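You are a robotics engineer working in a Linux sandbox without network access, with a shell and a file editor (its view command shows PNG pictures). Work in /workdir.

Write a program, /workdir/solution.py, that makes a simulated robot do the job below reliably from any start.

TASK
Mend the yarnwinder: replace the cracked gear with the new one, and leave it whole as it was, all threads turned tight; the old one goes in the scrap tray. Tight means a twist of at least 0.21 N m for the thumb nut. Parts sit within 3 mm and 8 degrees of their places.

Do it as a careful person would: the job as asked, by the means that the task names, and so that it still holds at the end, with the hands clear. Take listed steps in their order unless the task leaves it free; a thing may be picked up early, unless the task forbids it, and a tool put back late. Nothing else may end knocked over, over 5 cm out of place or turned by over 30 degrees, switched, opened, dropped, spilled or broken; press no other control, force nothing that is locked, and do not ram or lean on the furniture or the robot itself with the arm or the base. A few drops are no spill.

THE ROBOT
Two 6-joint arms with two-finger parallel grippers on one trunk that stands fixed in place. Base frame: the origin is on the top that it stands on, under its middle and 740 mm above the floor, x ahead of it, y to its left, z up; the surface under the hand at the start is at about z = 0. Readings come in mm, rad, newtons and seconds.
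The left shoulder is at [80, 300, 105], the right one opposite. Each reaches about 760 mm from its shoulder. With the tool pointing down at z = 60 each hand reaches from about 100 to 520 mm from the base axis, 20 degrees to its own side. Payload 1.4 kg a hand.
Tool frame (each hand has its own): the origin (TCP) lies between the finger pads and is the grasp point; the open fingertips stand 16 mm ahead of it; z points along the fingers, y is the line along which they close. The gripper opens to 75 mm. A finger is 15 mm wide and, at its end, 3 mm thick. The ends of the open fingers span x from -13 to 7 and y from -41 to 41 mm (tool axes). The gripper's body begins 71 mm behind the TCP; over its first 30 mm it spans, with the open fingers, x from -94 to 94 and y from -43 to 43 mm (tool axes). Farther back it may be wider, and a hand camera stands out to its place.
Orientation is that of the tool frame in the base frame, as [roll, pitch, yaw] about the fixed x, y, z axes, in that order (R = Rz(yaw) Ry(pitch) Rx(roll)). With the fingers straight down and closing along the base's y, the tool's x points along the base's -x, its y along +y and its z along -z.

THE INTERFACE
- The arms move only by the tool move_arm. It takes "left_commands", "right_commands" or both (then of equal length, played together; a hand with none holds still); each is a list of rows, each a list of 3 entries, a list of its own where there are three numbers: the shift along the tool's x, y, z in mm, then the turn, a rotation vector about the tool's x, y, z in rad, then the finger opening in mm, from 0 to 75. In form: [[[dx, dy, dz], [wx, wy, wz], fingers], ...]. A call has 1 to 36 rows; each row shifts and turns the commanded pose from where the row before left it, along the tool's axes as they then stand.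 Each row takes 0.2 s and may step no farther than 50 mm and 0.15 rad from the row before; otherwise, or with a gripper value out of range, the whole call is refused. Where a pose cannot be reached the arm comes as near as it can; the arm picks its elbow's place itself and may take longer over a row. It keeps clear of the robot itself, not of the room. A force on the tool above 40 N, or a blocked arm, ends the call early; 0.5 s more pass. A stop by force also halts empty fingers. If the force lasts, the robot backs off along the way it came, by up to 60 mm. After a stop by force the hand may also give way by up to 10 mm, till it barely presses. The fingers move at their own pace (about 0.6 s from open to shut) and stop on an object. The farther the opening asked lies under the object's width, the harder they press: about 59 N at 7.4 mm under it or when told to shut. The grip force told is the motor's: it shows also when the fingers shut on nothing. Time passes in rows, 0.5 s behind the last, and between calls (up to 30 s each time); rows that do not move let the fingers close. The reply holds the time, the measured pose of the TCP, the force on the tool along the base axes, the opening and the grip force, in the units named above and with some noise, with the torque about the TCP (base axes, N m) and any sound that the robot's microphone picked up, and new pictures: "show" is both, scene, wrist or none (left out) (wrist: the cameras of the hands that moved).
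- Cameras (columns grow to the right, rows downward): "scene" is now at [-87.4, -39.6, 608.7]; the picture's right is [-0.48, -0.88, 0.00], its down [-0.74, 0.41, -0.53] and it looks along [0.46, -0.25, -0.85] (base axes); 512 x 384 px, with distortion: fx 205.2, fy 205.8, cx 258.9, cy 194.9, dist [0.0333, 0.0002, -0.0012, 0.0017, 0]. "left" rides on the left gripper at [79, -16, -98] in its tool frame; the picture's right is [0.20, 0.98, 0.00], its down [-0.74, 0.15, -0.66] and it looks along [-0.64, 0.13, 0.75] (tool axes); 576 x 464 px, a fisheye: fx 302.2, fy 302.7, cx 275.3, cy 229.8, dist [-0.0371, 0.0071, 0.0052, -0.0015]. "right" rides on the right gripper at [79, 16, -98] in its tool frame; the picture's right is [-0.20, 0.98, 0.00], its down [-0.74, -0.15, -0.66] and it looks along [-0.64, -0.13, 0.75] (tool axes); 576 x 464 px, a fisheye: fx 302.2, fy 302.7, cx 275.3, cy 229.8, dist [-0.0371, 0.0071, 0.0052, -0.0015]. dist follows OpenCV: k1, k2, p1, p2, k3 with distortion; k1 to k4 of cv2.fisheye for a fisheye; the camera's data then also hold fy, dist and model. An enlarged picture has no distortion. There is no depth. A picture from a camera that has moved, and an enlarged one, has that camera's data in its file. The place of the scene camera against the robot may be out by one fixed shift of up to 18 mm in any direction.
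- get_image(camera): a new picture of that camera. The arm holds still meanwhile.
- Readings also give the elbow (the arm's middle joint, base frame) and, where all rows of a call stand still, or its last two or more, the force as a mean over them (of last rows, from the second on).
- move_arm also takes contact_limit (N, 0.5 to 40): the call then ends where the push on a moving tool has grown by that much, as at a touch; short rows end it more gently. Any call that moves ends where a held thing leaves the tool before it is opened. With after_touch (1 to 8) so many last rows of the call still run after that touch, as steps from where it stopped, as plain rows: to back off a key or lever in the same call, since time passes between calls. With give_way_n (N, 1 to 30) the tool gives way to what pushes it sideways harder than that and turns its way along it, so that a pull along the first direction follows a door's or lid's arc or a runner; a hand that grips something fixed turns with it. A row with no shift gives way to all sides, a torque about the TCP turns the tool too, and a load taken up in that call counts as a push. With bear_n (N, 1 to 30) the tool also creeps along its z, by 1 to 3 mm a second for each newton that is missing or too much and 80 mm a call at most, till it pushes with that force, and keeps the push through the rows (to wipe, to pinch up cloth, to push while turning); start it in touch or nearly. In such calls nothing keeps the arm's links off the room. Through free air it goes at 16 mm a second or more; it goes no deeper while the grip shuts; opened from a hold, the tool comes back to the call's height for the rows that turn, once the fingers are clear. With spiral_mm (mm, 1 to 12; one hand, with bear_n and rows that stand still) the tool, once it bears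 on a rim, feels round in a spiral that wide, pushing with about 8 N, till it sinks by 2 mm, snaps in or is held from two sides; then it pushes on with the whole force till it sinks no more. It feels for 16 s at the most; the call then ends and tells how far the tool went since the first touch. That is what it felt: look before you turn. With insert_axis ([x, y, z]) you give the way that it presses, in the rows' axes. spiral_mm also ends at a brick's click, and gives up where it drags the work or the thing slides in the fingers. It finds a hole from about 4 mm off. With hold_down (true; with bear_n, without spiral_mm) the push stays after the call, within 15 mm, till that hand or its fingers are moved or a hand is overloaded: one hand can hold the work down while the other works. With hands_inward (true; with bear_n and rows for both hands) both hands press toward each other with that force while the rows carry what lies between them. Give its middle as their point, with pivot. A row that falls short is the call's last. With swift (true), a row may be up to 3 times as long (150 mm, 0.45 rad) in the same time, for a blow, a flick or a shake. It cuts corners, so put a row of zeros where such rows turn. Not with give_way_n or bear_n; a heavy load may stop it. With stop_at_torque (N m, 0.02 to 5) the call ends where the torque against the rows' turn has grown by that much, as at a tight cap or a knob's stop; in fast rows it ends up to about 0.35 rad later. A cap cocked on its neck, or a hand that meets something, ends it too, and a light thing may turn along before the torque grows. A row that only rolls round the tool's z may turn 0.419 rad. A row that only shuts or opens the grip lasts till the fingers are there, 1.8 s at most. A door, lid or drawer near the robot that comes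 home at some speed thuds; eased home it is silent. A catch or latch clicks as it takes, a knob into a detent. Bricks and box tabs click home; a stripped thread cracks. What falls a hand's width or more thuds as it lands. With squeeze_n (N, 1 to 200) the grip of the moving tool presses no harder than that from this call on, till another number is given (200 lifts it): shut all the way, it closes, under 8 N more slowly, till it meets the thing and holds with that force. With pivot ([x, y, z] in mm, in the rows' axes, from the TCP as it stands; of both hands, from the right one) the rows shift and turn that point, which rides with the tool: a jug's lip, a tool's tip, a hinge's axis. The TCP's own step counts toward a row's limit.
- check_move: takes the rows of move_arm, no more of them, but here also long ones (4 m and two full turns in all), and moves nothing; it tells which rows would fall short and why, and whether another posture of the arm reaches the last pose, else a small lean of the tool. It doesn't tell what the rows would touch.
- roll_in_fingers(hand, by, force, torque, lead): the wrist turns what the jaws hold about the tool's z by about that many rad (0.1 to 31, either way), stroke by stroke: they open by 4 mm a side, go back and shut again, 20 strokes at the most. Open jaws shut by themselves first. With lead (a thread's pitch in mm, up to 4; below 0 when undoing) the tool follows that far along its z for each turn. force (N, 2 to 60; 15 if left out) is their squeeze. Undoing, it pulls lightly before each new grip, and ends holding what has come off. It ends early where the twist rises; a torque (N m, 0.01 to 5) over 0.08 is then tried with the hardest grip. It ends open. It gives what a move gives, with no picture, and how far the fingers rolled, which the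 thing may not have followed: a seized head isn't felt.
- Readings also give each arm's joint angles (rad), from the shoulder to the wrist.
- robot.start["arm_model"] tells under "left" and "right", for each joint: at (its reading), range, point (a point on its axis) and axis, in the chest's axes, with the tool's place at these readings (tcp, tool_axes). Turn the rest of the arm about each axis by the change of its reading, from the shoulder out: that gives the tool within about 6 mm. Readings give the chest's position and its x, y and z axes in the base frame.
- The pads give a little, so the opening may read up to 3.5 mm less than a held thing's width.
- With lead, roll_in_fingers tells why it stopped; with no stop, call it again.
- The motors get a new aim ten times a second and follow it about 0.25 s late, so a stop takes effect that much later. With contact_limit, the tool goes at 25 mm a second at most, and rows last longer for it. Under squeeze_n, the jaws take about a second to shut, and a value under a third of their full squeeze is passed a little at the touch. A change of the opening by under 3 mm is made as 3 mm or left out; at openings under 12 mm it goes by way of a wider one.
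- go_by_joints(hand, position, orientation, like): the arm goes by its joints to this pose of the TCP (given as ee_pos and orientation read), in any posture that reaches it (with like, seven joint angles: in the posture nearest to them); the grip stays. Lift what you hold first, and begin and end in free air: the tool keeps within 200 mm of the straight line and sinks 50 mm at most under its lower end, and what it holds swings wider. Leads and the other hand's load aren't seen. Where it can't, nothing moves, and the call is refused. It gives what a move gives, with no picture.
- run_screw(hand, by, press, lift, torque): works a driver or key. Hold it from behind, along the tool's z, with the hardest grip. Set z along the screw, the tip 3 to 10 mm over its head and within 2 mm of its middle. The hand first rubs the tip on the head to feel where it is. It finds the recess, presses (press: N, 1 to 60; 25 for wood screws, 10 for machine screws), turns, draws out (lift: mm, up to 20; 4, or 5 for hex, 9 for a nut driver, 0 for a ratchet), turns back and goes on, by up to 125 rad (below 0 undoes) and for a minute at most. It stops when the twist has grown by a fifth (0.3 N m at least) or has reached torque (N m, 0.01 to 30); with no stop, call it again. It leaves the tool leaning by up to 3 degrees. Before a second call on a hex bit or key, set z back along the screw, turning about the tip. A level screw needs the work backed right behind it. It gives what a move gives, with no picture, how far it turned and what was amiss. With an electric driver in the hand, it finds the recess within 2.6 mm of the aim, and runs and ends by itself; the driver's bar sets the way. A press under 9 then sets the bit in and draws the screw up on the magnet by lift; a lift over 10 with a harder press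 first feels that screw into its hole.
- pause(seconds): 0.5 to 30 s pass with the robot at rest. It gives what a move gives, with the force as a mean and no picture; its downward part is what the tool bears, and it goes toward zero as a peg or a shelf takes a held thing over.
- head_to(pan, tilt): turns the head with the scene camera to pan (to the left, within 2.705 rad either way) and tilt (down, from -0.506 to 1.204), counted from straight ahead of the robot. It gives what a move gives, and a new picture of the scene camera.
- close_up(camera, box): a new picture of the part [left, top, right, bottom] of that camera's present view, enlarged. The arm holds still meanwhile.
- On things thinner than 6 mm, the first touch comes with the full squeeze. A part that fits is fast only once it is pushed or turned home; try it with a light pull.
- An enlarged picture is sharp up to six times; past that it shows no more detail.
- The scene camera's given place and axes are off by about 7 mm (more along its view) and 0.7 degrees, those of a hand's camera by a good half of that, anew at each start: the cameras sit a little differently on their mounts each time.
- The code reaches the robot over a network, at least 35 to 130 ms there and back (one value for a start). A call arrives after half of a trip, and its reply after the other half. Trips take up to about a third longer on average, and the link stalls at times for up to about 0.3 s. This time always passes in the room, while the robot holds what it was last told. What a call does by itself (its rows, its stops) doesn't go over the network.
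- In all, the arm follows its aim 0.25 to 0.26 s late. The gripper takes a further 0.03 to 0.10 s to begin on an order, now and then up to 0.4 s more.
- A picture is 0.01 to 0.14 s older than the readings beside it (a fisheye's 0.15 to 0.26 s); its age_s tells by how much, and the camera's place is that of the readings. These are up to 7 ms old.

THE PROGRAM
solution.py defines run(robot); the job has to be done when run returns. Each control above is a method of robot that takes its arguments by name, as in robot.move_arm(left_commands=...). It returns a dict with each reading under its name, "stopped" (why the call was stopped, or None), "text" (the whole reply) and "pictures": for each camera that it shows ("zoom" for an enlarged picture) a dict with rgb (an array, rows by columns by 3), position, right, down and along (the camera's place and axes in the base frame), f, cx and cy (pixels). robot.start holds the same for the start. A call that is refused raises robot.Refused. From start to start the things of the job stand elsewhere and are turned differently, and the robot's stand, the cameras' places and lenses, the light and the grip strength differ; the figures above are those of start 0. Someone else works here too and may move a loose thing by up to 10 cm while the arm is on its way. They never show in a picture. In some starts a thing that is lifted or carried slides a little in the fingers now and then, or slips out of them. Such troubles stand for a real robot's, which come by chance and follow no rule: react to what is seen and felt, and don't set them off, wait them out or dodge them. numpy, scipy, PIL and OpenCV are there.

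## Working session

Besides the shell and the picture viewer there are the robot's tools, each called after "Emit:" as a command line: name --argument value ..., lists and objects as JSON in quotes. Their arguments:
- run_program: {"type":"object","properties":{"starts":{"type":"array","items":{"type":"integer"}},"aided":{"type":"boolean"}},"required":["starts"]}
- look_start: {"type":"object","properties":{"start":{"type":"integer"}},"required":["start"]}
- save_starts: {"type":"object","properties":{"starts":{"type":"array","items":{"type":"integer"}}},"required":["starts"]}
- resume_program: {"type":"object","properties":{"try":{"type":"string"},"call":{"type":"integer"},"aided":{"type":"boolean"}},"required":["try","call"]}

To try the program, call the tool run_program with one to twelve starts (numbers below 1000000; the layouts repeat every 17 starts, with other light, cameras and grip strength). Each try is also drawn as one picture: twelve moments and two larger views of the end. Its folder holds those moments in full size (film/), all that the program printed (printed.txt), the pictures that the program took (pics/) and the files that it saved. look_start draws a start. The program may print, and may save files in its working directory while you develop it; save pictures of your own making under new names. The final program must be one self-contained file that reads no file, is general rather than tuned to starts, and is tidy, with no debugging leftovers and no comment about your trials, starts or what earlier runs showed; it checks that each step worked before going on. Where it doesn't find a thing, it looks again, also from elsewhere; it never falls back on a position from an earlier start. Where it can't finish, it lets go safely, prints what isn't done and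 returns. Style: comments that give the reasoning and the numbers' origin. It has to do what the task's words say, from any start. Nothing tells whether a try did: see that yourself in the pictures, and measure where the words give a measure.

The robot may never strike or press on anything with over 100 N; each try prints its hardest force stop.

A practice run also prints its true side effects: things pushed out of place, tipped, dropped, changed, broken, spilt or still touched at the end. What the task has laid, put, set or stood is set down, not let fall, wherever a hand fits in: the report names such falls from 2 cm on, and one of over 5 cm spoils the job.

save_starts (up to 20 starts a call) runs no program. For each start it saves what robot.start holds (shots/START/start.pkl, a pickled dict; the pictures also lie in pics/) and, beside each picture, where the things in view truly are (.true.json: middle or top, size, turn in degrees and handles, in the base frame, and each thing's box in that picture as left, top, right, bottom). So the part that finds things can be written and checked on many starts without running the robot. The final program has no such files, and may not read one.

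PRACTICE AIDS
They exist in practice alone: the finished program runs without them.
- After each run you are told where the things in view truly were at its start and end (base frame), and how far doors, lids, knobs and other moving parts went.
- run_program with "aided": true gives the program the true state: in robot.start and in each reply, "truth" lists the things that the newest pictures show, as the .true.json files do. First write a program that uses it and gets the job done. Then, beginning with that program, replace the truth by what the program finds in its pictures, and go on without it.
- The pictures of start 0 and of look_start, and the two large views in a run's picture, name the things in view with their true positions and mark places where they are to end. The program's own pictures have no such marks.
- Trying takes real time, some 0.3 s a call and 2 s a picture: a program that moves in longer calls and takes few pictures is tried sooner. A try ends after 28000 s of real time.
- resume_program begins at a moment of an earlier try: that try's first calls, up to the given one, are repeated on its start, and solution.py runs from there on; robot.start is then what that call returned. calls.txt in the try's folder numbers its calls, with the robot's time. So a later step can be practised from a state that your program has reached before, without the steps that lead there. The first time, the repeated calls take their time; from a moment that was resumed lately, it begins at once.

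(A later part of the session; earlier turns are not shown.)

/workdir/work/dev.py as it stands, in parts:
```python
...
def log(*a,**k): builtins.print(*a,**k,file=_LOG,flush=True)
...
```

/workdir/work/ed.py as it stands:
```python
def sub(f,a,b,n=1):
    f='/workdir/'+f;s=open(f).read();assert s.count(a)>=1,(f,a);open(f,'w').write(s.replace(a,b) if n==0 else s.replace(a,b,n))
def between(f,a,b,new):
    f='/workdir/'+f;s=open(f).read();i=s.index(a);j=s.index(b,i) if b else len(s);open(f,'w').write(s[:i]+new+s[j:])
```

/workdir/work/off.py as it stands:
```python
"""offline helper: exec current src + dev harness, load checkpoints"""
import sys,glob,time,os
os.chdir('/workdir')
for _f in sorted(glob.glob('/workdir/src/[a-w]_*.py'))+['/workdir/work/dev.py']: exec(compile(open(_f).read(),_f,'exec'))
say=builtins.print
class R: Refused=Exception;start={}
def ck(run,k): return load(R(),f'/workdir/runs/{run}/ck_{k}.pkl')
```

```bash
cd /workdir
cat > work/lg.sh <<'EOF'
#!/bin/bash
# lg.sh RUN FROMPATTERN N [grep -v pattern]
sed -n "/$2/,\$p" /workdir/runs/$1/log.txt | grep -v -E "${4:-XXXX}" | sed -E 's/r-c \[0\. 0\. 0\. 0\. 0\. 0\.\] //; s/ +/ /g; s/\[ /[/g' | cut -c1-170 | head -$3
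EOF
chmod +x work/lg.sh; for s in 3 5 8 11 12 15; do echo "--- $s"; work/lg.sh 019_start$s '===== 10' 400 'fit[0-9]' | awk '/aim/{a=1;print prev} {prev=$0} a&&/above seat/{print;a=0}' | head -8; done
```

```text
--- 3
 #359 bridge bar at [331.1 -163.1 96.8] est-true [0. 1.3 -1.7] yaw 0.1/0 tilt 0.4/1
 above seat 28.0 est-true [0.3 2.1 -2.5] yaw -0.1/0 tilt 0.4/0
 #382 bridge bar at [330.6 -161.9 99.9] est-true [-0.4 2.4 -2.6] yaw 0.1/0 tilt 0.4/1
 above seat 27.8 est-true [0.7 2.1 -2.7] yaw -0.4/0 tilt 0.1/0
 #408 bridge bar at [329.4 -163.4 98.3] est-true [0.4 2.9 -2.2] yaw 0.2/0 tilt 0.4/1
 above seat 27.6 est-true [0.2 2.4 -2.9] yaw -0.3/0 tilt 0.3/0
 #472 bridge bar at [331.4 -162.3 99.3] est-true [0.3 4.1 -1.2] yaw -0.2/0 tilt 0.0/0
 above seat 28.7 est-true [0.6 3.2 -1.8] yaw -0.0/0 tilt 0.2/0
--- 5
 #400 bridge bar at [317.9 8. 99.5] est-true [-0.4 3.8 -2. ] yaw -0.4/0 tilt 0.4/0
 above seat 35.4 est-true [-1.7 2.6 -2.1] yaw -0.3/0 tilt 0.1/1
 #424 bridge bar at [318.5 7.8 99.8] est-true [0.1 5.6 -4.7] yaw 0.1/0 tilt 0.3/1
 above seat 26.2 est-true [-1. 3.8 -4.3] yaw -0.0/0 tilt 0.3/1
 #447 bridge bar at [319.2 6.6 99.8] est-true [-0.1 5.4 -4.7] yaw 0.1/0 tilt 0.2/2
 above seat 26.1 est-true [-0.3 3.7 -5.4] yaw -0.3/0 tilt 0.4/2
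 #498 bridge bar at [318. 8.3 98. ] est-true [-0.3 7.1 -5.5] yaw -0.1/0 tilt 0.7/1
 above seat 24.8 est-true [-0.8 5.1 -5.7] yaw -0.2/0 tilt 0.5/1
--- 8
 #413 bridge bar at [322.4 -121.7 99.8] est-true [-0.4 1.6 -1.7] yaw -0.2/0 tilt 0.4/1
 above seat 28.3 est-true [-0.8 1.8 -2.2] yaw 0.3/0 tilt 0.2/1
 #442 right nut at [321.8 -246.8 92.4] est-true [0.9 0.5 -1.1] yaw -120.1/15 tilt 0.1/0
 above seat 6.6 est-true [1.2 0.2 -1.1] yaw -120.1/14 tilt 0.5/0
 #514 left nut at [324.4 2.4 91.9] est-true [0.8 0.7 -0.6] yaw -90.6/-46 tilt 0.3/1
 above seat 18.8 est-true [0.7 0.7 -0.9] yaw -89.8/-45 tilt 0.3/1
 #598 crank at [323.3 -70.1 99.5] est-true [0.7 0.3 -0.2] yaw 0.1/0 tilt 0.1/1
 above seat -0.8 est-true [-0.2 0.6 -0.6] yaw -0.1/0 tilt 0.2/2
--- 11
 #513 bridge bar at [215. -95.8 100.9] est-true [-0.3 1.1 -0.6] yaw -0.5/0 tilt 0.2/0
 above seat 28.7 est-true [-0.6 1.9 -1.8] yaw 0.2/0 tilt 0.0/0
 #545 right nut at [215. -221.5 91.8] est-true [-0.1 0.4 -0.7] yaw -90.2/-46 tilt 0.4/1
 above seat 7.2 est-true [0.2 0.6 -0.5] yaw -90.4/-46 tilt 0.1/0
 #687 left nut at [215.9 28.2 92.4] est-true [1.2 1.1 -1.1] yaw -116.4/41 tilt 0.1/1
 above seat 16.1 est-true [0.8 1.4 -0.6] yaw -116.4/41 tilt 0.3/1
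 #772 crank at [215.8 -45.3 100. ] est-true [0.7 0.7 -0.8] yaw 0.1/0 tilt 0.3/1
 above seat -0.5 est-true [0.8 0.9 -1.4] yaw 0.1/0 tilt 0.3/2
--- 12
 #408 bridge bar at [329.1 -244.2 98.6] est-true [0.5 0.4 -1.9] yaw -0.0/0 tilt 0.5/0
 above seat -2.0 est-true [0.6 1.1 -2.5] yaw 0.0/0 tilt 0.4/0
 #457 bridge bar at [331.1 -243.3 100.3] est-true [0.5 1.2 -3.2] yaw -0.2/0 tilt 0.1/0
 above seat 27.0 est-true [0.9 1.4 -3.5] yaw -0.3/0 tilt 0.2/0
 #481 bridge bar at [330.7 -243.6 99.2] est-true [0.1 1.9 -3.3] yaw 0.5/1 tilt 0.3/0
 above seat 26.4 est-true [1.4 1. -4.1] yaw -0.2/0 tilt 0.4/0
 #507 bridge bar at [330.2 -242.8 100.5] est-true [0.6 1.7 -4. ] yaw 0.0/0 tilt 0.6/0
 above seat 26.1 est-true [0. 1.9 -4.4] yaw -0.1/0 tilt 0.5/0
--- 15
 #357 bridge bar at [320.4 -32.8 98.8] est-true [-0.2 4.4 -3.7] yaw -0.1/0 tilt 0.7/0
 above seat 37.7 est-true [0. 3. -1.8] yaw 0.0/0 tilt 0.3/0
 #383 bridge bar at [321.4 -34. 99. ] est-true [-0.1 4.3 -3.5] yaw 0.0/0 tilt 0.1/1
 above seat 27.4 est-true [-0. 3.4 -4.1] yaw -0.0/0 tilt 0.5/1
 #407 bridge bar at [320.6 -33.8 99.6] est-true [0. 6.4 -4.9] yaw 0.1/0 tilt 0.6/1
 above seat 26.0 est-true [0.1 4.6 -4.5] yaw 0.2/0 tilt 0.2/1
 #467 bridge bar at [321.6 -35.1 100.1] est-true [0. 1.2 -0.5] yaw -0.1/0 tilt 0.1/1
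 above seat 0.6 est-true [1.3 -0.3 0.1] yaw 0.1/0 tilt 0.2/1
```

```bash
cd /workdir; work/lg.sh 019_start3 '===== 10' 62
```

```text
===== 10 put on the bridge bar
 fit163 CRANK q0.00 len0 [-23.8 22.8 0.2 -0. -0. -1.2]
 fit164 CRANK q0.00 len0 [-2.3 -6.6 0.8 0.2 -0.8 10.6]
 travel #341 t584 r [223.1 -166.5 57.2] yaw 90 lean 1 r-c [-1. 0.4 -0.1 0.1 0.3 -0.2] F [-0. -1. 1.] Mz -0.02 w 74.8
 fit165 BASE q0.98 len116 [0.2 -0.1 -0.3 -0.1 0.1 0.1]
 fit166 BAR q0.89 len265 [0.2 0.1 0.8 -0.3 0.1 0. ]
 #342 bridge bar at [225.9 -168.3 0.8] est-true [-0.3 0.4 0.3] yaw 0.2/0 tilt 0.3/0
 fit167 BASE q0.98 len117 [0. 0.4 0.2 0.1 0. -0. ]
 fit168 BAR q0.94 len489 [-0.2 -0.7 0.4 -0.2 -0.1 -0.1]
 #345 bridge bar at [225.7 -169. 1.2] est-true [-0.5 -0.2 0.7] yaw 0.1/0 tilt 0.4/0
 reach_for #346 t589 r [225.6 -166.9 18.7] yaw 91 lean 0 r-c [-0. 0.4 0.2 0.1 -0. -0. ] F [0. 0. 2.] Mz -0.03 w 56.8
 close_on #347 t591 r [225.3 -167.2 17.6] yaw 91 lean 0 r-c [-0.4 0.2 -0.9 -0. -0.1 0.2] F [-0. -1. 1.] Mz 0.0 w 41.6
 fit169 BASE q0.95 len157 [-0.2 0.6 0.2 0. -0. -0.1]
 fit170 BAR q1.00 len438 [-0.2 -0. -0.1 0.3 -0.2 -0.1]
 #350 bridge bar at [226.3 -168.6 42. ] est-true [-0.9 -0.9 1.5] yaw 0.3/0 tilt 0.4/0
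 lift #350 t594 r [226.1 -167.1 58.3] yaw 91 lean 0 r-c [0.3 0.7 -2. 0.2 -0.2 0.2] F [0. -0. -3.] Mz -0.01 w 41.6
 travel #351 t598 r [328.8 -160.6 120.6] yaw 91 lean 0 r-c [-0.9 0.1 0.1 -0.1 -0.1 0. ] F [-3. -1. -2.] Mz -0.03 w 41.6
 fit171 BASE q0.97 len150 [0.3 -2.7 -1.2 -0.5 0.1 -0. ]
 fit172 BAR q0.96 len418 [-0.2 -0. 0. -0. 0.1 0. ]
 #353 bridge bar at [328.7 -159.9 104.9] est-true [0.6 2.5 0.4] yaw 0.1/0 tilt 0.3/0
 fit173 BASE q0.99 len171 [-0. -0.1 2.4 0.4 -0.2 0.1]
 fit174 BAR q0.94 len411 [0. -0. 0. -0. 0. 0.]
 #359 bridge bar at [331.1 -163.1 96.8] est-true [0. 1.3 -1.7] yaw 0.1/0 tilt 0.4/1
 aim #362 t605 r [330.9 -161.3 113.1] yaw 91 lean 0 r-c [2.6 -0.2 -0.2 -0.5 -0.3 0.1] F [2. 2. 1.] Mz -0.01 w 41.6
 touch #363 t607 r [329.3 -162.9 100.4] yaw 91 lean 0 F [-4. -3. -2.] Mz 0.0 w 41.6
 above seat 28.0 est-true [0.3 2.1 -2.5] yaw -0.1/0 tilt 0.4/0
 bear #364 t611 r [330.1 -162.9 100.1] yaw 91 lean 0 F [0. 0. 7.] Mz -0.01 w 41.6
 above seat 27.7 est-true [0.1 2. -2.8] yaw 0.2/0 tilt 0.5/0
 touch #365 t612 r [330.6 -163.4 100.4] yaw 91 lean 0 F [-4. -2. -0.] Mz 0.03 w 41.6
 above seat 28.1 est-true [-0.3 1.6 -2.4] yaw 0.0/0 tilt 0.6/0
 bear #366 t617 r [331.6 -163.4 100.1] yaw 91 lean 0 F [1. 1. 7.] Mz -0.01 w 41.6
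 above seat 27.7 est-true [-0.3 1.6 -2.8] yaw 0.2/1 tilt 0.5/0
 touch #369 t620 r [331.8 -163.6 100.4] yaw 91 lean 0 F [-2. 0. 1.] Mz 0.01 w 41.6
 above seat 28.0 est-true [-0.1 1.4 -2.5] yaw 0.2/0 tilt 0.5/0
 bear #370 t624 r [332.3 -161.5 99.9] yaw 91 lean 0 F [-1. -1. 6.] Mz -0.01 w 41.6
 above seat 27.5 est-true [-0.6 2.4 -3. ] yaw 0.4/0 tilt 0.5/0
 fit175 BASE q0.98 len153 [-0.2 -1.4 -0.4 -0.2 0.1 0.1]
 fit176 BAR q0.95 len413 [0. -0. -0.1 0.2 -0.3 -0.1]
 #375 bridge bar at [333. -161.9 102.8] est-true [-0.1 2.4 -0.7] yaw 0.3/0 tilt 0.5/0
 lift #375 t627 r [332.9 -160.6 119.1] yaw 91 lean 0 r-c [0.3 -0. -6.1 0.2 0.4 -0.2] F [-1. -0. -3.] Mz 0.0 w 41.6
 travel #376 t629 r [330.6 -160.6 116.8] yaw 91 lean 1 r-c [-0.2 0.2 -1.4 0.1 0.1 0.1] F [2. 1. 1.] Mz 0.04 w 41.6
 fit177 BASE q0.97 len159 [0.1 -0.2 1.4 0.3 -0.1 -0.1]
 fit178 BAR q0.97 len421 [-0. 0. -0. -0. -0. -0.]
 #378 bridge bar at [330.4 -162.1 99.3] est-true [0.4 2.3 -2.2] yaw 0.3/0 tilt 0.5/1
 fit179 BASE q0.97 len153 [-0.1 -1.2 -0.4 -0.2 0. -0. ]
 fit180 BAR q0.97 len421 [-0. -0. -0. -0.1 0. 0. ]
 #382 bridge bar at [330.6 -161.9 99.9] est-true [-0.4 2.4 -2.6] yaw 0.1/0 tilt 0.4/1
 aim #386 t636 r [330.9 -160.8 112.7] yaw 91 lean 0 r-c [-2.3 1.4 -3.6 0.5 1. -0.2] F [1. 1. -2.] Mz 0.02 w 41.6
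 touch #387 t638 r [330.7 -161.9 100.1] yaw 90 lean 0 F [-4. -3. -2.] Mz 0.01 w 41.6
 above seat 27.8 est-true [0.7 2.1 -2.7] yaw -0.4/0 tilt 0.1/0
 bear #388 t642 r [331.5 -162.5 99.7] yaw 91 lean 0 F [-1. -0. 6.] Mz -0.04 w 41.6
 above seat 27.5 est-true [0.5 2.4 -3. ] yaw -0.1/0 tilt 0.3/0
 touch #389 t643 r [331.7 -162.9 100.1] yaw 91 lean 0 F [-4. -3. 0.] Mz 0.08 w 41.6
 above seat 27.8 est-true [0.7 2. -2.7] yaw -0.2/0 tilt 0.4/0
 bear #390 t647 r [333.1 -164.1 99.6] yaw 91 lean 1 F [1. 1. 6.] Mz -0.02 w 41.6
 above seat 27.3 est-true [0.2 1.8 -3.2] yaw -0.1/0 tilt 0.7/0
 touch #393 t650 r [333.1 -163.1 100.5] yaw 91 lean 1 F [-1. -1. 2.] Mz 0.02 w 41.6
 above seat 28.2 est-true [0.2 2.8 -2.3] yaw -0.0/0 tilt 0.7/0
 bear #394 t654 r [335. -164. 99.5] yaw 90 lean 1 F [-1. 0. 4.] Mz 0.01 w 41.6
 above seat 27.2 est-true [0.1 2.8 -3.3] yaw -0.3/0 tilt 1.0/1
 fit181 BASE q0.97 len166 [0.1 -1.3 0.8 0. -0.1 -0.1]
 fit182 BAR q0.95 len418 [-0. -0. -0.1 0. -0.7 -0.1]
```

```bash
cd /workdir; echo START0; work/lg.sh 019_start0 '===== 5' 26 'fit[0-9]+ BASE'; echo START10; work/lg.sh 019_start10 '===== 0' 30 'fit[0-9]+ BASE'; echo START5; grep -B16 -A8 'PRINT.*slipped' runs/019_start5/log.txt | grep -v 'fit.*BASE' | sed -E 's/ +/ /g' | cut -c1-170;  echo START3; grep -B10 -A5 'PRINT.*slipped' runs/019_start3/log.txt | grep -v 'fit.*BASE' | sed -E 's/ +/ /g' | cut -c1-170
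```

```text
START0
===== 5 take off the bridge bar
 fit122 TRAY q0.86 len252 [-37.3 -24.6 -0.3 -0.2 1. 15.2]
 fit123 TRAY q0.19 len60 [-30.9 -7.6 0.2 -0.8 -0.7 1.2]
 fit124 TRAY q0.22 len67 [5.6 -32. 0.5 0.1 -1.5 -3.1]
 fit125 CRANK q0.80 len7 [-20.9 27.2 0.2 0.2 -0.3 19.2]
 fit126 CRANK q0.01 len0 [0. -1.6 -0. 0. 0. 0.6]
 travel #258 t498 r [280. -129.3 119.3] yaw 89 lean 1 r-c [1.3 -0.7 -0.4 -0.1 -0.2 -0.6] F [-2. -3. -2.] Mz -0.04 w 75.0
 fit128 BAR q0.87 len219 [0. 0.2 -0.2 -0. -0. 0. ]
 #259 bridge bar at [276.8 -128.3 55.8] est-true [0. 0.2 -0.7] yaw 0.0/0 tilt 0.0/0
 fit130 BAR q0.88 len384 [0. 0. -0. 0. -0. -0.]
 #262 bridge bar at [276.8 -128.3 55.8] est-true [0. 0.2 -0.7] yaw 0.0/0 tilt 0.0/0
 reach_for #263 t502 r [277.2 -127.6 72.2] yaw 90 lean 0 r-c [0.1 -0.1 -0.3 -0. 0.1 0. ] F [2. 2. 1.] Mz -0.04 w 58.0
 close_on #264 t504 r [276.9 -127.5 72. ] yaw 90 lean 0 r-c [-0.2 -0.1 -0.6 0. -0. 0. ] F [2. 1. 1.] Mz -0.06 w 41.8
 fit132 BAR q0.94 len412 [-0.1 -0.1 0.3 0.7 0.1 -0.1]
 #267 bridge bar at [277.6 -127.6 103.7] est-true [-0.3 -0.1 0.2] yaw -0.1/0 tilt 0.6/0
 lift #267 t507 r [277.5 -127. 120.1] yaw 90 lean 0 r-c [0.4 0.3 -1.8 0.2 0. -0.1] F [0. -0. -3.] Mz -0.04 w 41.7
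 [269 move_arm] stopped in row 21 (right hand): the arm was blocked; the commanded pose is now the measured one
PRINT Trying again, as the bridge bar slipped out of the fingers.
 fit133 BAR q0.39 len264 [24.2 -3.7 1.1 -2.8 0.4 2.2]
 fit134 BAR q0.40 len251 [24.1 -14.1 0.7 -0.7 0.3 -1. ]
 fit135 BAR q0.39 len262 [24.3 35.1 0.7 -2.9 0.4 -3.9]
 #275 spot bridge bar by scene: False [206.2 134.3 0. ] est-true [-16.3 5.9 -8.5] yaw -107.7/-120 tilt 0.0/26
 fit137 BAR q0.62 len386 [0.2 3.9 12. -0.4 5. 0. ]
 fit138 BAR q0.60 len369 [0.1 10.6 12.2 -1.5 5.1 -0.2]
 fit139 BAR q0.45 len261 [9. 35.2 10.1 -1.4 0.7 -11.3]
 #279 spot bridge bar by right: False [206.2 134.3 0. ] est-true [-16.3 5.9 -8.5] yaw -107.7/-120 tilt 0.0/26
START10
===== 0 take off the yarn cone
 fit41 TRAY q0.82 len188 [-44.9 -37.1 0.1 -1.6 -0.9 14.7]
 fit42 TRAY q0.15 len52 [-14.1 -28.7 0.3 0.2 -0.3 -29. ]
 fit43 TRAY q0.81 len185 [-42.9 -34.5 0.1 -1.7 -1.1 -0.6]
 travel #80 t137 r [208. -185.5 179.1] yaw 0 lean 9 r-c [-0.2 -0.3 0.3 -0. 0.3 0.1] F [2. 0. 2.] Mz 0.04 w 75.1
 fit45 CONE q0.96 len125 [0.3 0.9 0.3 -0.4 0.1 -0. ]
 #81 yarn cone at [210.4 -184. 70.3] est-true [0.4 0.7 0.4] yaw -0.0/0 tilt 0.4/0
 fit47 CONE q0.97 len246 [0. -0.3 0.1 0.2 0.1 0. ]
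 #84 yarn cone at [210.4 -184.3 70.4] est-true [0.4 0.3 0.5] yaw -0.0/0 tilt 0.2/0
 reach_for #85 t142 r [209.4 -184.2 110.9] yaw 0 lean 10 r-c [0.2 -0. -0.2 0. 0. 0. ] F [2. 2. 2.] Mz 0.02 w 53.0
 close_on #86 t144 r [209.8 -184.8 110.8] yaw -0 lean 10 r-c [0.6 -0.6 -0.3 0. -0.2 -0.2] F [1. 1. 1.] Mz 0.0 w 37.1
 fit49 CONE q0.91 len199 [-0. -0.1 -0.1 -0.3 0.6 -0.6]
 #89 yarn cone at [212.3 -183.2 94.7] est-true [1.2 -0.1 -0.2] yaw 0.4/0 tilt 0.4/1
 lift #89 t146 r [211.5 -183.5 135. ] yaw -0 lean 11 r-c [2.1 1. -0.3 0.4 -0.8 -0.3] F [-1. -2. -3.] Mz -0.01 w 37.1
 [90 move_arm] heard: thud | stopped in row 18 (right hand): the held thing left the tool; the commanded pose is now the measured one
PRINT Trying again, as the right arm did not get there: stopped in row 18 (right hand): the held thing left the tool; the commanded pose is now the measured one.
 fit51 CONE q0.07 len14 [1.2 0.7 0.2 -0.5 0.3 0. ]
 #93 yarn cone NOT at [206.4 -359.3 85.9] est-true [5.3 1.9 44.1] yaw 30.2/37 tilt 0.5/0
 fit52 CONE q0.20 len38 [-3. -0.2 18. 1.7 18.7 -2.4]
 #93 yarn cone NOT at [206.4 -359.3 85.9] est-true [5.3 1.9 44.1] yaw 30.2/37 tilt 0.5/0
Traceback (most recent call last):
 File "solution.py", line 1901, in persist
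 return step(part)
 File "solution.py", line 1663, in take_off
 self.set_down(arm, places)
 ~~~~~~~~~~~~~^^^^^^^^^^^^^
 File "solution.py", line 1582, in set_down
 place = self.bring(arm, places, 40)
 File "solution.py", line 1565, in bring
 self.travel(arm, raised(place @ inv(arm.hold), height))
START5
 fit135 TRAY q0.20 len65 [28.5 7. -1.4 -2.1 3.5 13.4]
 travel #294 t578 r [ 200.1 -466.8 156.2] yaw -51 lean 11 r-c [-0.1 0.1 0.5 -0.1 -0.2 -0.4] F [-0. 1. -2.] Mz -0.04 w 74.9
 travel #295 t582 l [409.2 244.7 88.1] yaw -13 lean 10 r-c [ 0.4 -0. 0. 0.1 0. 0.2] F [-5. 0. -1.] Mz 0.05 w 74.9
 fit137 NEW_GEAR q0.89 len150 [-2.5 -0.2 -2.6 -0.1 0.3 -0.2]
 #296 new gear at [407.3 244.3 -2.6] est-true [-2.3 -0.7 -2.6] yaw -3.8/101 tilt 0.3/0
 fit139 NEW_GEAR q0.94 len296 [ 0.9 0.1 0.7 -0. 0.1 0.3]
 #299 new gear at [408.3 244.3 -1.9] est-true [-1.2 -0.7 -1.9] yaw -3.5/101 tilt 0.5/0
 reach_for #301 t588 l [407.7 244.2 41.8] yaw -14 lean 10 r-c [ 0.4 -0.4 -0.4 0.2 -0.1 -0.2] F [-5. 0. -1.] Mz 0.06 w 39.9
 close_on #302 t590 l [408.3 244.5 41.1] yaw -14 lean 10 r-c [ 1. -0.1 -1. 0.1 -0.1 -0.2] F [-1. -0. -0.] Mz 0.02 w 23.4
 fit141 NEW_GEAR q0.97 len275 [-0.1 0.1 -0.6 -0.2 0.1 0.1]
 #305 new gear at [408. 244.8 39.2] est-true [-2.4 -0.2 -2.8] yaw -3.6/101 tilt 0.7/0
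 lift #305 t594 l [408.1 244.9 81.7] yaw -14 lean 10 r-c [ 1.7 0.7 -2.3 0. -0.1 -0.3] F [ 2. -0. -1.] Mz 0.06 w 23.4
 [306 move_arm] stopped in row 5 (left hand): the held thing left the tool; the commanded pose is now the measured one
PRINT Trying again, as the new gear slipped out of the fingers.
 #309 spot new gear by scene: False [373.6 184.3 0. ] est-true [-46.1 -10.7 0. ] yaw -11.1/95 tilt 0.0/0
 fit143 NEW_GEAR q0.91 len303 [ 1.6 -1.5 -3.8 0.1 0.4 5.3]
 #311 spot new gear by left: True [419.6 194.5 0. ] est-true [-0.1 -0.5 0. ] yaw 5.4/95 tilt 0.0/0
 fit144 TRAY q0.49 len282 [ 13.6 -45.2 -1.6 -1.5 4.8 -1.5]
 fit145 TRAY q0.78 len462 [ 41.3 -42.5 -6.6 -1.5 3.9 -1.5]
 fit146 TRAY q0.11 len44 [-2.8 32.1 -1.9 0.8 -2.6 10.5]
 #315 spot scrap tray by scene: True [ 361.3 -364.5 0. ] est-true [ 3.6 -1.6 0. ] yaw -1.4/0 tilt 0.0/0
START3
 travel #442 t713 r [ 221.2 -167. 58.9] yaw 90 lean 0 r-c [-0.8 0.2 0.6 0. 0.2 -0.3] F [-1. 0. 2.] Mz -0.02 w 74.8
 fit199 BAR q0.89 len269 [ 0.4 -0.4 0.6 -0.2 -0. -0.1]
 #443 bridge bar at [ 223.7 -168.8 0.6] est-true [-0.4 -1. 0.1] yaw 0.2/0 tilt 0.3/0
 fit201 BAR q0.93 len483 [-0.1 0.5 0.3 0. -0. 0. ]
 #446 bridge bar at [ 223.6 -168.3 0.9] est-true [-0.5 -0.5 0.4] yaw 0.2/0 tilt 0.2/0
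 reach_for #447 t718 r [ 222.9 -167.1 18.5] yaw 91 lean 0 r-c [-0.3 0.1 0.2 0.1 -0. -0. ] F [-0. -0. 2.] Mz -0.02 w 59.8
 close_on #448 t720 r [ 222.7 -167.6 17.8] yaw 91 lean 0 r-c [-0.6 -0.4 -0.7 -0.2 0.3 -0.1] F [-1. -2. 1.] Mz 0.03 w 41.8
 [449 move_arm] stopped in row 8 (right hand): the held thing left the tool; the commanded pose is now the measured one
PRINT Trying again, as the bridge bar slipped out of the fingers.
 fit202 BAR q0.94 len562 [4.7 3.8 0.4 0. 0.1 1.3]
 #453 spot bridge bar by scene: True [ 226.7 -164.2 0. ] est-true [-0.3 0.6 -0.5] yaw 0.5/1 tilt 0.0/0
 fit203 CAP q0.59 len17 [21.6 9.3 0.2 0. 0. -1. ]
 travel #456 t742 r [ 225.4 -163.9 58.3] yaw 91 lean 0 r-c [-0.5 -0.3 0.4 -0.1 0. -0.1] F [ 0. -1. 2.] Mz -0.03 w 74.6
```

View /workdir/runs/019_start0/film.png

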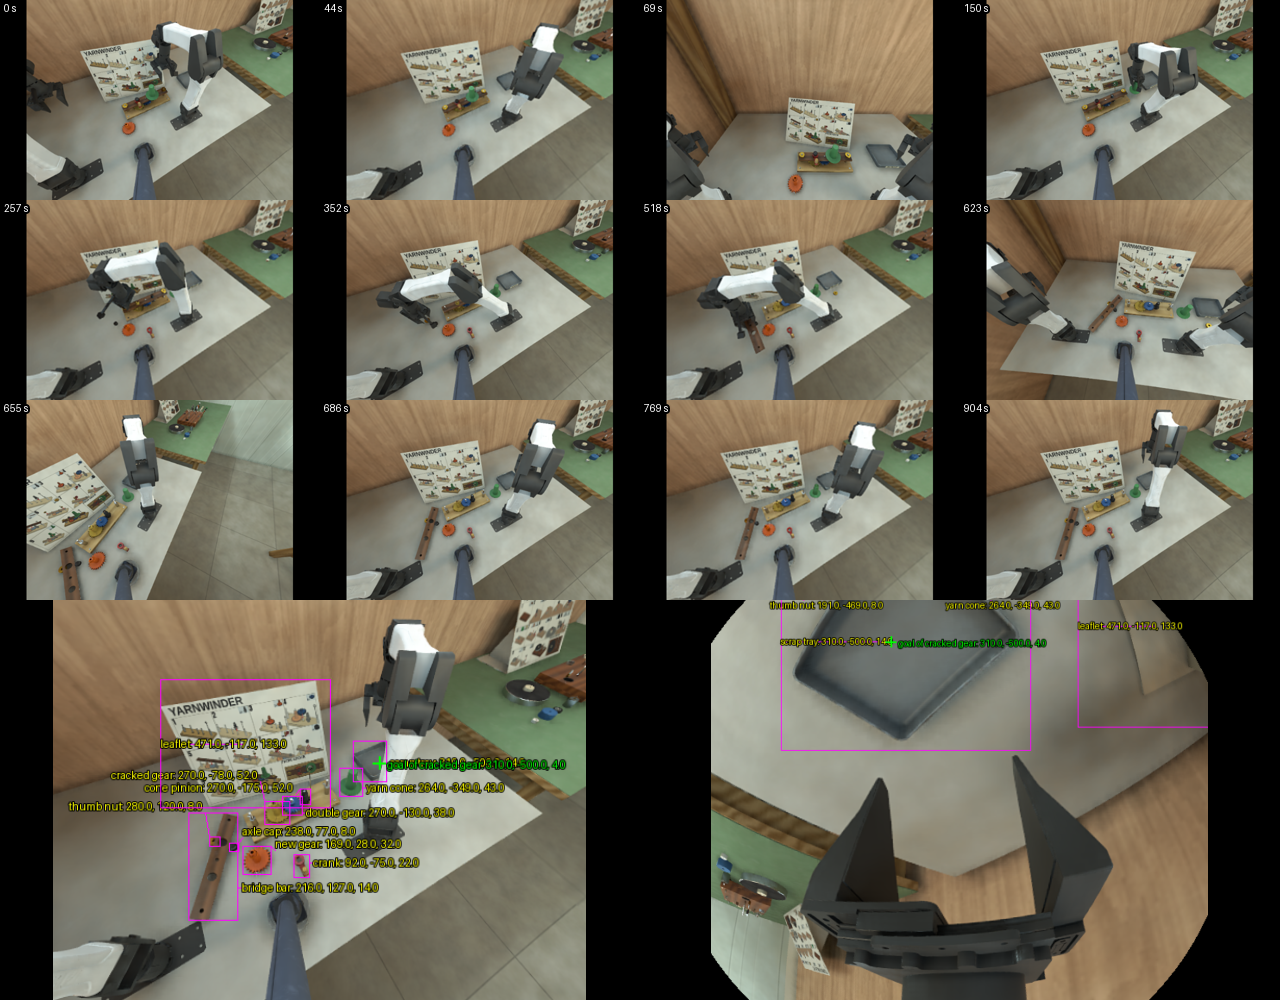

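```bash
cd /workdir; ls runs/019_start0/film runs/019_start10/film | tr '\n' ' '; grep -E '^(26[6-9]|27[0-5]) ' runs/019_start0/calls.txt; ls runs/019_start10/pics | grep png | tail -4;  ls runs/019_start0/pics | grep png | awk -F_ '$1>=280 && $1<=300' | tr '\n' ' '; python3 work/fv.py 019_start10:51w 019_start10:52 019_start0:137w 019_start0:133w
```

```text
runs/019_start0/film: 00_0s.png 01_44s.png 02_69s.png 03_150s.png 04_257s.png 05_352s.png 06_518s.png 07_623s.png 08_655s.png 09_686s.png 10_769s.png 11_904s.png  runs/019_start10/film: 00_0s.png 01_10s.png 02_28s.png 03_39s.png 04_50s.png 05_54s.png 06_64s.png 07_68s.png 08_91s.png 09_111s.png 10_132s.png 11_155s.png 266 507.2 s get_image
267 507.3 s close_up
268 517.7 s move_arm
269 522.5 s move_arm
270 523.9 s move_arm
271 526.4 s move_arm
272 526.5 s get_image
273 539.8 s close_up
274 539.9 s close_up
275 540.1 s close_up
101_right.png
102_zoom.png
106_right.png
107_zoom.png
281_right.png 282_scene.png 283_zoom.png 284_zoom.png 285_zoom.png 286_zoom.png 287_zoom.png 289_right.png 291_right.png 292_zoom.png 296_right.png 297_zoom.png 
```

View /workdir/work/a.png

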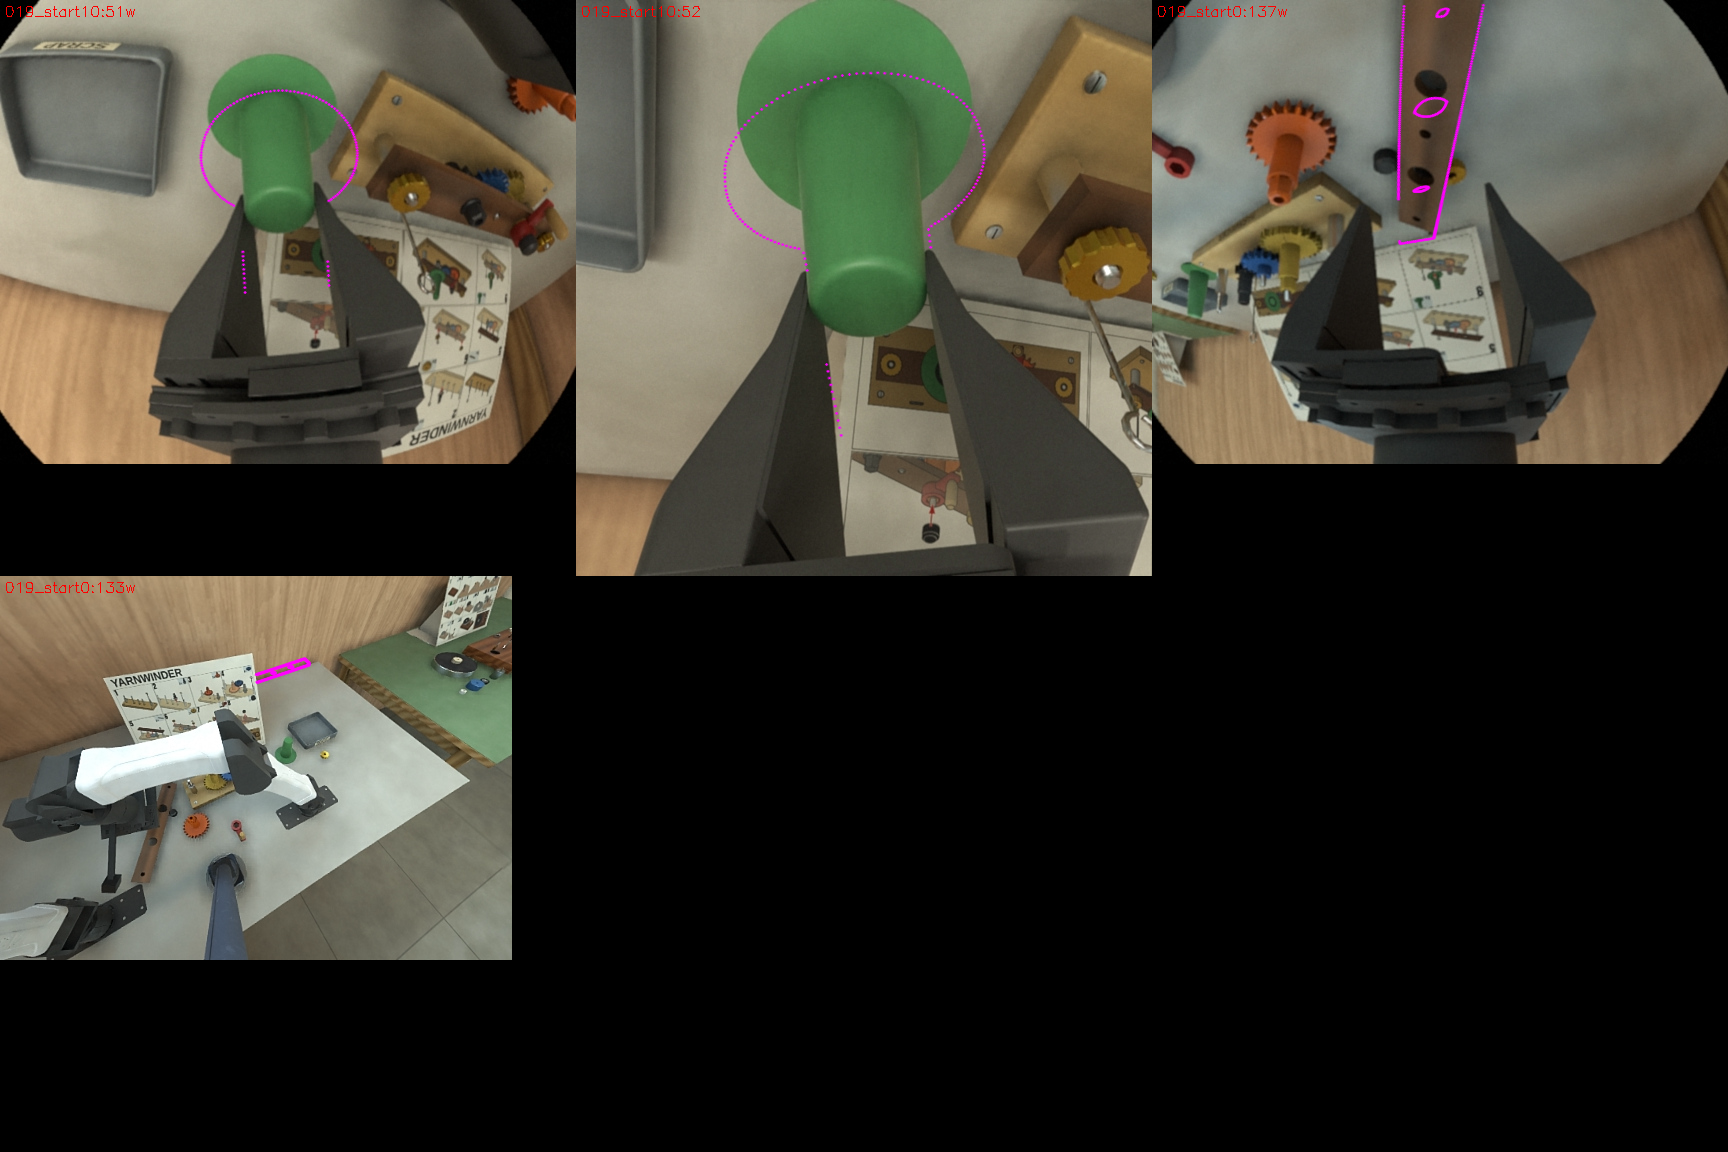

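```bash
cd /workdir; F='s/r-c \[0\. 0\. 0\. 0\. 0\. 0\.\] //; s/ +/ /g; s/\[ /[/g'; for s in 8 12; do grep -B3 'PRINT moved' runs/019_start$s/log.txt | sed -E "$F"| cut -c1-150; done; for s in 8 11; do grep -B3 -E 'PRINT.*(no clear|cannot be)' runs/019_start$s/log.txt | sed -E "$F"| cut -c1-150; done; echo; work/lg.sh 019_start8 '===== 14' 42 'fit[0-9]+ BASE'; grep -B5 -A1 'PRINT.*does not sit' runs/019_start12/log.txt | sed -E "$F"| cut -c1-150
```

```text
 fit80 TRAY q0.14 len42 [-31.8 -3.9 -0.3 0. 0.2 -4.4]
 fit81 CONE q1.00 len245 [-2.3 -0.9 -0.6 0.2 0.3 0.4]
 #202 spot yarn cone by scene: True [240.7 -343.9 0. ] est-true [0.5 -0.2 -0.9] yaw 0.8/-61 tilt 0.0/0
PRINT moved
 fit61 TRAY q0.69 len174 [19. 5.6 -7.9 -1.8 -2.6 -14.5]
 fit62 TRAY q0.95 len297 [14.4 3.7 -3.4 -0.7 0.8 -2. ]
 #105 spot scrap tray by right: True [376.4 -626.3 0. ]
PRINT moved
 fit92 BAR q0.94 len421 [-0.2 -0.1 0.5 0.6 0.1 -0.1]
 #222 bridge bar at [325.6 -121. 102.2] est-true [0.7 0.3 -0.3] yaw -0.2/0 tilt 0.8/0
 lift #222 t455 r [325.4 -120.7 120.2] yaw 89 lean 0 r-c [2.4 0.8 -2.4 0.2 -0.1 -0.3] F [-3. -1. -3.] Mz -0.06 w 41.8
PRINT Trying again, as there is no clear way for the right hand.
--
 fit175 BAR q0.97 len421 [-0.1 -0.1 -0.3 0.6 -0.2 0. ]
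 #373 bridge bar at [432. -79.3 36.5] est-true [-0.2 0.8 0. ] yaw 0.3/0 tilt 1.1/0
 lift #373 t686 r [431.7 -78.2 53.4] yaw 90 lean 1 r-c [2.1 0.3 -5.1 -0.3 0. -0. ] F [2. 1. -2.] Mz 0.03 w 41.8
PRINT Trying again, as there is no clear way for the right hand.
 fit49 CRANK q0.86 len153 [-0.2 0.1 -0.5 -1.5 -1.2 -10.1]
 #92 crank at [216.6 -45.8 104.7] est-true [0.5 -0.1 -0.3] yaw 10.0/11 tilt 1.1/2
 lift #92 t138 r [216.3 -45.7 122.3] yaw 49 lean 10 r-c [2. 0.6 -0.5 0.2 -0.3 -0.5] F [-1. -0. -3.] Mz 0.0 w 28.7
PRINT Trying again, as the crank cannot be brought to its place as it is held.
--
 fit109 BAR q0.91 len403 [-0.1 -0.1 0. 0.2 -0.1 0.1]
 #290 bridge bar at [215.7 -93.7 103.8] est-true [0.3 0.1 0.3] yaw -0.1/0 tilt 0.9/0
 lift #290 t572 r [215.6 -93.3 119.9] yaw 90 lean 0 r-c [1. 1.5 -2.8 0.6 -0.1 -0.1] F [-1. -1. -3.] Mz -0.03 w 41.6
PRINT Trying again, as there is no clear way for the right hand.
--
 fit215 BAR q0.98 len444 [1.6 -0.1 -0.1 0.6 -0.5 0.2]
 #470 bridge bar at [321. -46.6 36.5] est-true [-0.6 3.7 -0. ] yaw 0.2/0 tilt 0.6/0
 lift #470 t815 r [320.8 -44.7 52.8] yaw 90 lean 1 r-c [0.9 -0.2 -5.1 -0.3 -0.1 -0.1] F [0. 1. -3.] Mz 0.04 w 41.6
PRINT Trying again, as there is no clear way for the right hand.

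===== 14 put on the axle cap
 travel #611 t1144 r [320.1 73.4 63. ] yaw -20 lean 20 r-c [-0.2 -0.2 1.6 -0.1 0. 0.1] F [-0. -1. 2.] Mz 0.06 w 74.8
 fit265 CAP q1.00 len60 [-0. -0.2 -1.8 -0. 0. -0. ]
 #612 axle cap at [324.4 72. -1.8] est-true [1.3 -0.7 -2.5] yaw -30.1/-31 tilt 0.0/0
 fit267 CAP q0.86 len101 [0.8 -0.2 0.2 0. 0. -0. ]
 #615 axle cap at [325. 71.5 -1.6] est-true [1.9 -1.2 -2.3] yaw -30.1/-31 tilt 0.0/0
 reach_for #616 t1149 r [321.4 72.4 18.6] yaw -21 lean 20 r-c [0.2 -0.2 0.5 0. -0. -0.1] F [-1. -1. 3.] Mz -0.04 w 38.8
 close_on #617 t1151 r [320. 72.6 18.4] yaw -20 lean 20 r-c [-1.2 -0.1 0.3 -0.2 -0. 0.2] F [-2. -3. 3.] Mz 0.01 w 20.8
 fit269 CAP q1.00 len70 [0.3 -0.4 -0.3 0.2 -0.5 -0.1]
 #620 axle cap at [326.6 72.6 33.3] est-true [2.5 -1.1 -2.4] yaw -30.2/-31 tilt 0.4/0
 lift #620 t1154 r [322.3 74.7 53.2] yaw -21 lean 20 r-c [0.8 2.5 -5.2 0.1 -0.1 0.1] F [1. 1. -2.] Mz 0.08 w 20.7
 travel #621 t1158 r [316.9 -70.3 119.6] yaw 9 lean 19 r-c [-0.6 0.1 -1.7 -0.2 0.1 -0.1] F [3. 4. 2.] Mz -0.09 w 20.7
 fit271 CAP q1.00 len70 [0.2 0.1 -0.2 0.1 -0.3 -0.1]
 #623 axle cap at [321. -69.3 99.7] est-true [3.9 1.1 -2. ] yaw -0.2/-1 tilt 0.7/0
 fit273 CAP q0.96 len67 [0.1 0.1 -0.2 0.2 -0.4 -0.2]
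 #626 axle cap at [322.9 -70.2 99.9] est-true [3.7 1.2 -1.8] yaw -0.1/-1 tilt 0.7/0
 aim #629 t1163 r [319.1 -70.9 116.6] yaw 10 lean 19 r-c [0.1 0.1 -1.2 0.2 0.1 -0.5] F [-2. -1. -1.] Mz -0.02 w 20.7
 touch #630 t1165 r [318.1 -71.4 111.7] yaw 10 lean 19 F [-4. -3. -2.] Mz 0.02 w 20.7
 above seat 7.1 est-true [3. 1.4 -2.6] yaw 0.2/-1 tilt 0.1/1
 bear #631 t1169 r [321.8 -70. 103.2] yaw 9 lean 20 F [1. 2. 5.] Mz -0.05 w 20.7
 above seat -1.3 est-true [3. 0.9 -3. ] yaw -0.5/-1 tilt 1.3/1
 [632 move_arm] heard: snap
 bear #632 t1172 r [320. -70.9 95. ] yaw 9 lean 21 F [-2. -1. 24.] Mz -0.05 w 20.8
 above seat -9.5 est-true [1.3 0.1 -10.2] yaw -0.1/-1 tilt 1.9/2
 fit275 CAP q1.00 len92 [1. 1.2 8.5 -0.2 0.2 0. ]
 #636 axle cap at [325.4 -69.1 84. ] est-true [2. 1.1 -1.7] yaw -0.1/-1 tilt 1.7/0
PRINT Trying again, as the axle cap does not sit on its seat.
 travel #639 t1183 r [245.8 -125. 206.7] yaw 41 lean 19 r-c [0.7 0.3 -0.7 -0.1 0.2 -0.2] F [1. -0. -2.] Mz -0.02 w 74.8
 fit277 CAP q0.95 len113 [0.9 1. -0.4 -0.5 1.5 -0. ]
 #641 axle cap at [324.1 -69.4 84.6] est-true [1.1 1. -1.1] yaw -0.1/-1 tilt 1.6/0
 travel #643 t1187 r [319.5 -70.9 123.1] yaw 40 lean 8 r-c [-1.5 -0.3 -0.1 -0.2 0.1 0. ] F [-4. -3. -2.] Mz 0.0 w 74.8
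 fit279 CAP q1.00 len35 [-0.2 -0.1 -0.6 0. 0. -0. ]
 #644 axle cap at [323.9 -69.5 84. ] est-true [0.9 0.9 -1.7] yaw -0.1/-1 tilt 1.6/0
 fit281 CAP q0.99 len120 [0.1 0.3 0.3 0. 0. 0. ]
 #647 axle cap at [324. -69.2 84.3] est-true [1.1 1.2 -1.4] yaw -0.1/-1 tilt 1.6/0
 reach_for #648 t1190 r [323. -70.5 102.4] yaw 40 lean 8 r-c [-0.1 -0.2 -0.2 -0.1 0.1 0. ] F [3. 3. 2.] Mz 0.0 w 37.7
 close_on #649 t1192 r [323.2 -70.6 102.3] yaw 40 lean 8 r-c [0.1 -0.3 -0.3 0. 0.2 0. ] F [0. 0. 1.] Mz 0.0 w 20.9
 [650 move_arm] heard: pop
 fit283 CAP q0.93 len63 [-0.6 -0. 0.4 0. 0.1 -0. ]
 #652 axle cap at [326.6 -67. 102. ] est-true [1.7 1.4 -1.7] yaw -0.1/-1 tilt 1.4/1
 lift #652 t1195 r [325. -68.6 120.2] yaw 40 lean 9 r-c [1.9 1.4 -2.4 0.3 -0.1 0. ] F [-0. 0. -3.] Mz 0.02 w 20.9
 travel #653 t1197 r [319.9 -71.5 120.7] yaw 40 lean 10 r-c [-0.5 0.2 -0.6 0.1 0.2 0. ] F [4. 3. 2.] Mz -0.02 w 20.9
 bear #414 t662 r [330.3 -242.1 71.8] yaw 90 lean 1 F [1. 1. 7.] Mz -0.04 w 41.8
 above seat -2.1 est-true [0.6 1. -2.6] yaw 0.0/0 tilt 0.4/0
 fit207 BASE q0.88 len311 [-0.3 -1.4 1.3 -0.3 -0.1 0.2]
 fit208 BAR q0.71 len281 [-0.2 1. -0.3 0.2 -0.1 -0.1]
 #418 bridge bar at [330. -242.6 53.5] est-true [0.4 2. -3. ] yaw -0.1/0 tilt 0.3/0
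PRINT Trying again, as the bridge bar does not sit on its seat.
 travel #421 t674 r [238.5 -255.2 179.4] yaw 13 lean 20 r-c [0.8 0.2 0.2 -0. -0.2 0.4] F [2. -1. 2.] Mz 0.08 w 74.8
```

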